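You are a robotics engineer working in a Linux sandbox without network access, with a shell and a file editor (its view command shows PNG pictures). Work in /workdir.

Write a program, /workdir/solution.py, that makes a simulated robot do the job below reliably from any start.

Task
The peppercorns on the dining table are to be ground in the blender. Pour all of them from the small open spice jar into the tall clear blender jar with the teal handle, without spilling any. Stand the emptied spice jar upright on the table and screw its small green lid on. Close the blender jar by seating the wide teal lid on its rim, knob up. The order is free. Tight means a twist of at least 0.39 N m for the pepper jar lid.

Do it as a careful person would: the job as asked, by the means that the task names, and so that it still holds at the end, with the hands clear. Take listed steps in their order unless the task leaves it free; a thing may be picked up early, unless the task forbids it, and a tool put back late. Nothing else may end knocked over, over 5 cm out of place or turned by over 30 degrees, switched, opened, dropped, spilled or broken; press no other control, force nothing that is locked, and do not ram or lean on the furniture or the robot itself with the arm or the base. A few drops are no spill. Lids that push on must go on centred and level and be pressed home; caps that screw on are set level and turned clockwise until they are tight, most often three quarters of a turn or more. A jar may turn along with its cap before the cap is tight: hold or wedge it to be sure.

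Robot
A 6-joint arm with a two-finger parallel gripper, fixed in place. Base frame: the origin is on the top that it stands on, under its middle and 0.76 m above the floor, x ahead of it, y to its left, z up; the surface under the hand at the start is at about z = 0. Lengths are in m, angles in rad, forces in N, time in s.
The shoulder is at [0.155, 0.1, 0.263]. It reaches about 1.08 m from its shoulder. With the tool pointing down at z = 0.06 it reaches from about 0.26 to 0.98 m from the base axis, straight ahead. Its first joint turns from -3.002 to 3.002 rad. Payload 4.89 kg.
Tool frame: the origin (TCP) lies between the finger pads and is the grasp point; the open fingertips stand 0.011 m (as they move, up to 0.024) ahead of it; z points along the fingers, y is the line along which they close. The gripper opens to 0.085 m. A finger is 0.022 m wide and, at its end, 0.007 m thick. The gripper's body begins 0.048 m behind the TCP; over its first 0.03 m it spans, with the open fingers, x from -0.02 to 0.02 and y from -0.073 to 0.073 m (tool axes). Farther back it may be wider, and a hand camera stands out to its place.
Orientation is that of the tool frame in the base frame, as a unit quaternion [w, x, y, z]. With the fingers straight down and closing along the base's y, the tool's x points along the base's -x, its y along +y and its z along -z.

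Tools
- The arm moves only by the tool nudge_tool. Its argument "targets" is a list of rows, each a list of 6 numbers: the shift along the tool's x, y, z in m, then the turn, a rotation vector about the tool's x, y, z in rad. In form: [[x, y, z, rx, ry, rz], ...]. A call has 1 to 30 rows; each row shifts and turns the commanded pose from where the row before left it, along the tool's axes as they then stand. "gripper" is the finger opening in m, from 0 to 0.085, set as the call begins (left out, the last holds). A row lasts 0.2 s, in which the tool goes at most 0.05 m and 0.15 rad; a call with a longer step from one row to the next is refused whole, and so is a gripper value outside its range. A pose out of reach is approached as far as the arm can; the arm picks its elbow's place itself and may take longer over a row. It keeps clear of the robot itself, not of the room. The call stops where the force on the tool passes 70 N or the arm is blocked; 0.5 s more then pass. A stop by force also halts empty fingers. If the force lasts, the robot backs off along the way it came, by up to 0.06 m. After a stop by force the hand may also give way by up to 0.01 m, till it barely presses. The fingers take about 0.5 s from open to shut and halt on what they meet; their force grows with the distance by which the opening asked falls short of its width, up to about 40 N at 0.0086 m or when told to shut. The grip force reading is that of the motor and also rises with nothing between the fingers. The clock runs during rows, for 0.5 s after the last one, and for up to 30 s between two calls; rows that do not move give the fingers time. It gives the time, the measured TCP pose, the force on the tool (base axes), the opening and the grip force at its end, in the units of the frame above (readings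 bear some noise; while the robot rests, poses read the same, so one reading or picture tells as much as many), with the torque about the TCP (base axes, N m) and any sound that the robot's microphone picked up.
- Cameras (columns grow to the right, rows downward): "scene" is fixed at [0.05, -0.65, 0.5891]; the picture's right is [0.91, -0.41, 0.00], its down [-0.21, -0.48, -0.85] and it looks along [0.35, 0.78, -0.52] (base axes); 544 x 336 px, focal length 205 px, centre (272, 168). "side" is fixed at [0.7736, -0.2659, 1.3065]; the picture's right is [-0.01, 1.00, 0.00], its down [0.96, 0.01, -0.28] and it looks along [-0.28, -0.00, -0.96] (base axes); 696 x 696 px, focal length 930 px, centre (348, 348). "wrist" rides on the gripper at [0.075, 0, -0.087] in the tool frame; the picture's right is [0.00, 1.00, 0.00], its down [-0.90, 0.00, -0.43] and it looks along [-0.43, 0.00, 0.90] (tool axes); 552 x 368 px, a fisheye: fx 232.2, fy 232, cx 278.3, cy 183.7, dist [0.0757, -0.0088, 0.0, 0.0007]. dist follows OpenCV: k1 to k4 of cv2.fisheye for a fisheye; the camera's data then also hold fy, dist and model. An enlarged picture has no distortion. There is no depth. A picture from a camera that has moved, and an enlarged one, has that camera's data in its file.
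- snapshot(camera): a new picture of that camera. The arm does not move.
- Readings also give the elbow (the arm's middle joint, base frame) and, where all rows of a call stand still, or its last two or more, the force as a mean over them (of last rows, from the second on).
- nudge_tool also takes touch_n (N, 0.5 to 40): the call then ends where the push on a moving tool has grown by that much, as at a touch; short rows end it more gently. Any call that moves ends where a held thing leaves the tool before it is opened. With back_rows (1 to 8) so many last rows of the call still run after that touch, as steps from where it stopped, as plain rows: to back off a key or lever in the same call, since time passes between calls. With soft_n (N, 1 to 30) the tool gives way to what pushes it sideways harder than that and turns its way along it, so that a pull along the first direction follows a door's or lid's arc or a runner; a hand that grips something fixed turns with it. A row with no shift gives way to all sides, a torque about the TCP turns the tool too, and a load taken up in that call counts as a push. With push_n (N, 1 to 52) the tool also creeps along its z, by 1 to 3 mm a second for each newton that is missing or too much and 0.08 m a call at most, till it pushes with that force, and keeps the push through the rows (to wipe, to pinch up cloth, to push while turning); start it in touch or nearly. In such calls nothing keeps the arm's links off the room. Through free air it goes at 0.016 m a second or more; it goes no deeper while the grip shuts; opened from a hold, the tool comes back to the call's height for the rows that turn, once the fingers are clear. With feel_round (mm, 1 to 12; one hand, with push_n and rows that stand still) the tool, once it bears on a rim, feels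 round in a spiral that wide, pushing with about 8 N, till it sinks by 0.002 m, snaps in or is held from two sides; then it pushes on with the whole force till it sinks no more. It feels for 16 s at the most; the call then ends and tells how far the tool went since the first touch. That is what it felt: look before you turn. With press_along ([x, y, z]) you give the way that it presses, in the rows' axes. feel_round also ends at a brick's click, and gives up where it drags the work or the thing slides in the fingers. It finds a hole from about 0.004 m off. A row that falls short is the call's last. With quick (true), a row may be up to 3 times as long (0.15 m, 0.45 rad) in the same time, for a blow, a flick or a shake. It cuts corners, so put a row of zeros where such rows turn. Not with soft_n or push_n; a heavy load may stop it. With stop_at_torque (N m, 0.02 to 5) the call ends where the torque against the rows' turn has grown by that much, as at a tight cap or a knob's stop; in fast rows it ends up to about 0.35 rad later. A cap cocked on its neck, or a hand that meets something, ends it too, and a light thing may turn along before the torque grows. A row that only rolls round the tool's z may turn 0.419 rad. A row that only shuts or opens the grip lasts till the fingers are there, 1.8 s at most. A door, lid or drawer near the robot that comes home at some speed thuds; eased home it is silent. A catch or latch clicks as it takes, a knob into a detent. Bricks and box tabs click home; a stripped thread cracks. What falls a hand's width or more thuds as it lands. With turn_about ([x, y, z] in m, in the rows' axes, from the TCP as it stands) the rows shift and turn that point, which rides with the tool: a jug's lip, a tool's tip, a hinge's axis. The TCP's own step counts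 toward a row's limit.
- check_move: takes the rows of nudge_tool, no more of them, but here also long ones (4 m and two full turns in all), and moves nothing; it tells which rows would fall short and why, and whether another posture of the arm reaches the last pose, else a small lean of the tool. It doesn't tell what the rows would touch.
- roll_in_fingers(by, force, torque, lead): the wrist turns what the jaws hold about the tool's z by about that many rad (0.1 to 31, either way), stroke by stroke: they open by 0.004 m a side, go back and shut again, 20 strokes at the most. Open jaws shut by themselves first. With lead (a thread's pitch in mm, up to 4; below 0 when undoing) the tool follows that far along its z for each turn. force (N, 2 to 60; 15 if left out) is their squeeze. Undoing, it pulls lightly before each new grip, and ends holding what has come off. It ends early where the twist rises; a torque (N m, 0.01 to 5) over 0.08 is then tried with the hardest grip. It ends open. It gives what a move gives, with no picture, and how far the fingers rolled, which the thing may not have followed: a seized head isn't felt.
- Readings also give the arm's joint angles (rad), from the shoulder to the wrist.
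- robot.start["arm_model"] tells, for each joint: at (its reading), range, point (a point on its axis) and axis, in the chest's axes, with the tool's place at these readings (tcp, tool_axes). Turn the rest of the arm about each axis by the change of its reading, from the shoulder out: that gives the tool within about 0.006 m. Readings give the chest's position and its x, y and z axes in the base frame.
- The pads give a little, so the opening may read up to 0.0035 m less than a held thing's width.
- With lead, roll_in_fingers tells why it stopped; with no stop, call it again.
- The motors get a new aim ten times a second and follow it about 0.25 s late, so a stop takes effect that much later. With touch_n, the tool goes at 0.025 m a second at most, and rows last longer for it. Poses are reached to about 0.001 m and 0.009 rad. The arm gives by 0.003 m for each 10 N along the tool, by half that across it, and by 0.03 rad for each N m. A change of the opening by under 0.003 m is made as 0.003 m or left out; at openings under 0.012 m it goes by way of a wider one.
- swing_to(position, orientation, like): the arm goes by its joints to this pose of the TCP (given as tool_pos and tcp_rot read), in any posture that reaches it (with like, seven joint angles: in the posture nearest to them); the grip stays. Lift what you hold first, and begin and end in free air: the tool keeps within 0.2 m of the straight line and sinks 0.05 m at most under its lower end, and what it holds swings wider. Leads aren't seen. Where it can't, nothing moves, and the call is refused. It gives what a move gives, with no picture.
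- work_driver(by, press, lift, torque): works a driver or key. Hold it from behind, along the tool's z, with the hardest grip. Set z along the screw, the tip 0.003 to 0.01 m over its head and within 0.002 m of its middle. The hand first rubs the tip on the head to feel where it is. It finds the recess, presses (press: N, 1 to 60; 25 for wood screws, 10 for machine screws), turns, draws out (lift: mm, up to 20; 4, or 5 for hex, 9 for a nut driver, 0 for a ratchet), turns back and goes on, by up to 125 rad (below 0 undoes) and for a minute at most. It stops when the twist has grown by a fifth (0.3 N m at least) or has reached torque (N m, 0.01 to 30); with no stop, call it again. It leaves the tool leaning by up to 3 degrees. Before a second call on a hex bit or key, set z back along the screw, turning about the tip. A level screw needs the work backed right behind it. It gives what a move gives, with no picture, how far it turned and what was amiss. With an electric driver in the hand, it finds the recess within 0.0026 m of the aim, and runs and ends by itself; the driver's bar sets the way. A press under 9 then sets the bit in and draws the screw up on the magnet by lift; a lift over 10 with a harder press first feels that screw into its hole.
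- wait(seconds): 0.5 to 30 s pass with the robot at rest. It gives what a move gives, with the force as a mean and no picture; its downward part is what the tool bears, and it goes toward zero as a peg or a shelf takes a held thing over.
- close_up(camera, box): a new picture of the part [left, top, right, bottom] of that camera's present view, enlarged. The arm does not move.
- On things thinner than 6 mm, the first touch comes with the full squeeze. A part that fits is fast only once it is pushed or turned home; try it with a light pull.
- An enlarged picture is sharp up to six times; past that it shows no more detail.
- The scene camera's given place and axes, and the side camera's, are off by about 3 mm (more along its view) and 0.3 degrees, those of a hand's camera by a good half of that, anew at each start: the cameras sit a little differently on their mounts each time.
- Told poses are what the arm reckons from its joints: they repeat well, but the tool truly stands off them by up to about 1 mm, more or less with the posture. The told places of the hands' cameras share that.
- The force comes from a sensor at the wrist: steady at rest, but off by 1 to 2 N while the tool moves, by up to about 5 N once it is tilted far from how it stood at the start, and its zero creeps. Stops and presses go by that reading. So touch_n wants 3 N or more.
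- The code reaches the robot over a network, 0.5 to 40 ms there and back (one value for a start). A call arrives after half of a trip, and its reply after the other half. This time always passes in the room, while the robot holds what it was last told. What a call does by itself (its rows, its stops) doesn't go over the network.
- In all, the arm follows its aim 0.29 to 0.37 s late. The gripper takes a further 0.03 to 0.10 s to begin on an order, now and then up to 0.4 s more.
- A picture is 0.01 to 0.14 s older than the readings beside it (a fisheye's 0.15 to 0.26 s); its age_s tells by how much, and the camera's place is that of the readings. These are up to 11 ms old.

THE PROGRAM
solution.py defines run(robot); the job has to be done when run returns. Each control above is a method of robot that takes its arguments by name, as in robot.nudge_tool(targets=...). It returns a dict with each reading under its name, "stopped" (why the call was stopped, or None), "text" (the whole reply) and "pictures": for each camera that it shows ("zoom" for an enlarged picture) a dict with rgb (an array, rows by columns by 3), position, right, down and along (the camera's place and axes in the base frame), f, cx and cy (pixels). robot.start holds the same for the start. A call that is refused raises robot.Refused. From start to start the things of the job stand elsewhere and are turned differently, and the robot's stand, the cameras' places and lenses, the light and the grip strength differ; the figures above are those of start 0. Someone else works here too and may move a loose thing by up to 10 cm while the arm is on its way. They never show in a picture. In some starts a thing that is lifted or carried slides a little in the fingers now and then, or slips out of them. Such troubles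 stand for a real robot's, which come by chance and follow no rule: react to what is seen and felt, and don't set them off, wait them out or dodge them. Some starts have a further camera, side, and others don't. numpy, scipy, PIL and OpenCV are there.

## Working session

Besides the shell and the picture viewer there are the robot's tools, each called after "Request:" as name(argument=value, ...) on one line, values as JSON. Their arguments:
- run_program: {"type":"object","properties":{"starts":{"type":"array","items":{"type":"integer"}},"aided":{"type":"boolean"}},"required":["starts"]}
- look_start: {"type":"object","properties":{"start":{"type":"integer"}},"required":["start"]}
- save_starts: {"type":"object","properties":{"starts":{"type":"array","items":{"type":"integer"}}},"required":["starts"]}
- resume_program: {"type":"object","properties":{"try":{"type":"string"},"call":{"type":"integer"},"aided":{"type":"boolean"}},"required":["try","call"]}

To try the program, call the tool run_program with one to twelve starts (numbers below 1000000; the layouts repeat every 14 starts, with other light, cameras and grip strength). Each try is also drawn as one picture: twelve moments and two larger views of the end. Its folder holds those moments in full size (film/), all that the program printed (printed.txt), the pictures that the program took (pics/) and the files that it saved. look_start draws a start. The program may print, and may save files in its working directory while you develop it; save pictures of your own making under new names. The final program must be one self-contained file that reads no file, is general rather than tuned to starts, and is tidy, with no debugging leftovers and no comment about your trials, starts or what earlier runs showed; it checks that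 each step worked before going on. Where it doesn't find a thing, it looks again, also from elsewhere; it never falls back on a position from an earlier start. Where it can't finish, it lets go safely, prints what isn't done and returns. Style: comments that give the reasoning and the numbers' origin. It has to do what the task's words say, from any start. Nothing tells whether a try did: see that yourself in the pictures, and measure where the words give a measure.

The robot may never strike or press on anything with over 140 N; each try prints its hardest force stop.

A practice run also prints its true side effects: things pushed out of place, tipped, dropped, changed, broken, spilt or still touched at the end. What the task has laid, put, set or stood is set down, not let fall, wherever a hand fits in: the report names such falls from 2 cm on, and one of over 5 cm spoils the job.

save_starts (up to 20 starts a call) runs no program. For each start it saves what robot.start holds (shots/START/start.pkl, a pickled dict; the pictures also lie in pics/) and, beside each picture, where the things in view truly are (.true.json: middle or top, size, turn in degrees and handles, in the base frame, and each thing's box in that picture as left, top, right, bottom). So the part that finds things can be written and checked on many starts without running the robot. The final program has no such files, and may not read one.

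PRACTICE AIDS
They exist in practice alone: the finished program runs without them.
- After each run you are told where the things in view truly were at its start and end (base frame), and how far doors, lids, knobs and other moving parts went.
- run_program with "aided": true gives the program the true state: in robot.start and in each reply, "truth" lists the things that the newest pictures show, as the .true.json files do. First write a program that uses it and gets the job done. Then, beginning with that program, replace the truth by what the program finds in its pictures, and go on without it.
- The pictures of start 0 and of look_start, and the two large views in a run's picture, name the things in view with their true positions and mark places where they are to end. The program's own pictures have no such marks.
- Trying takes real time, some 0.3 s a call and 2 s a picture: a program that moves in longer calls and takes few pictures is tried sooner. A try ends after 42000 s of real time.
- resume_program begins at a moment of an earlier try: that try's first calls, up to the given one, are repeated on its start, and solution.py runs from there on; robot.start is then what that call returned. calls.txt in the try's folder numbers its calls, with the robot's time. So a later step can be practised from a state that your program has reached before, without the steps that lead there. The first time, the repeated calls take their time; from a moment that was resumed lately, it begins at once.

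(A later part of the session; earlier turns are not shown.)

View /workdir/runs/032_start79/film.png

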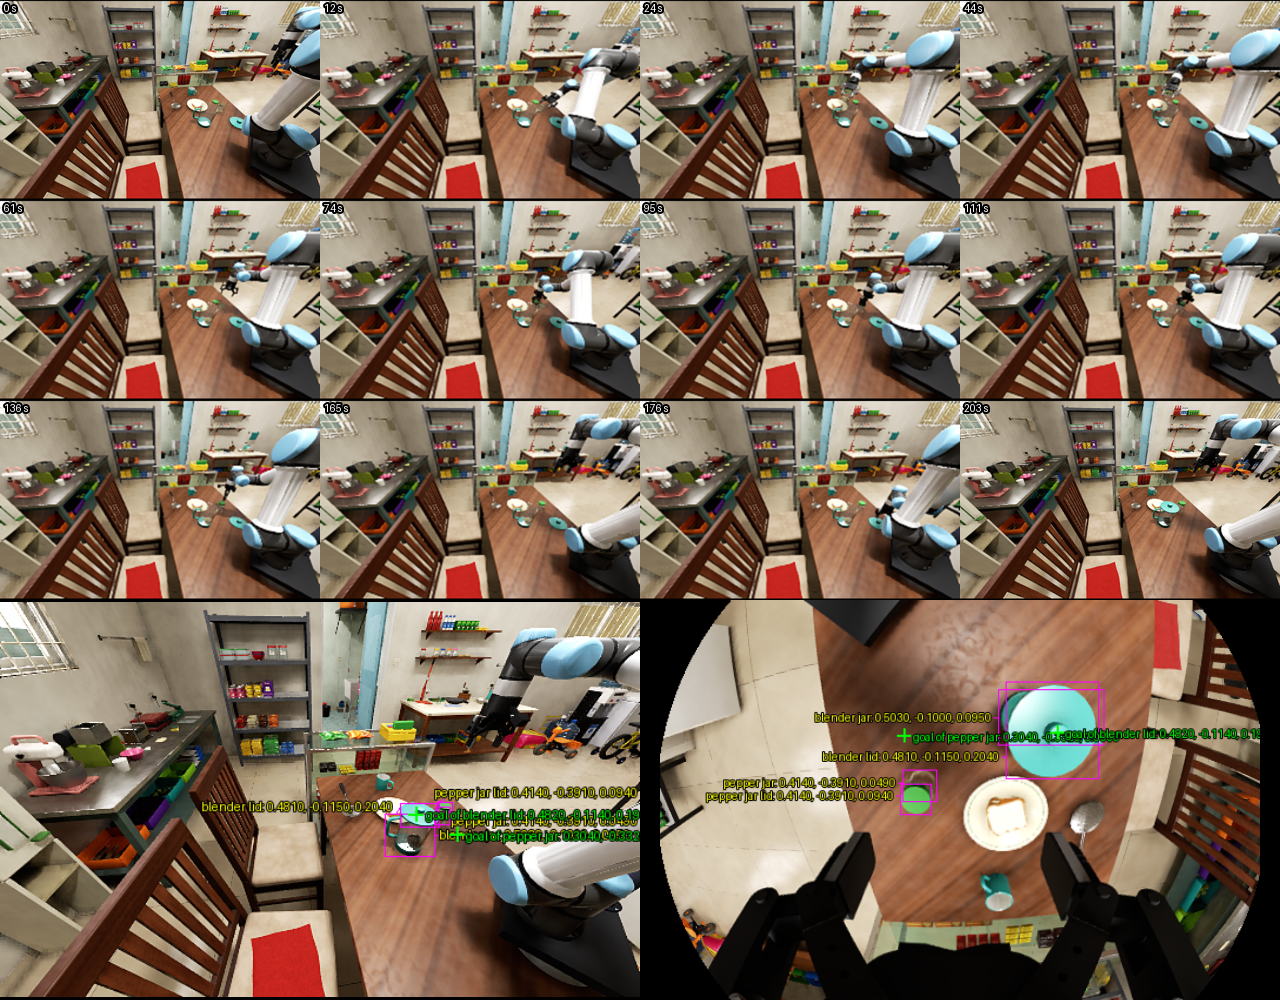

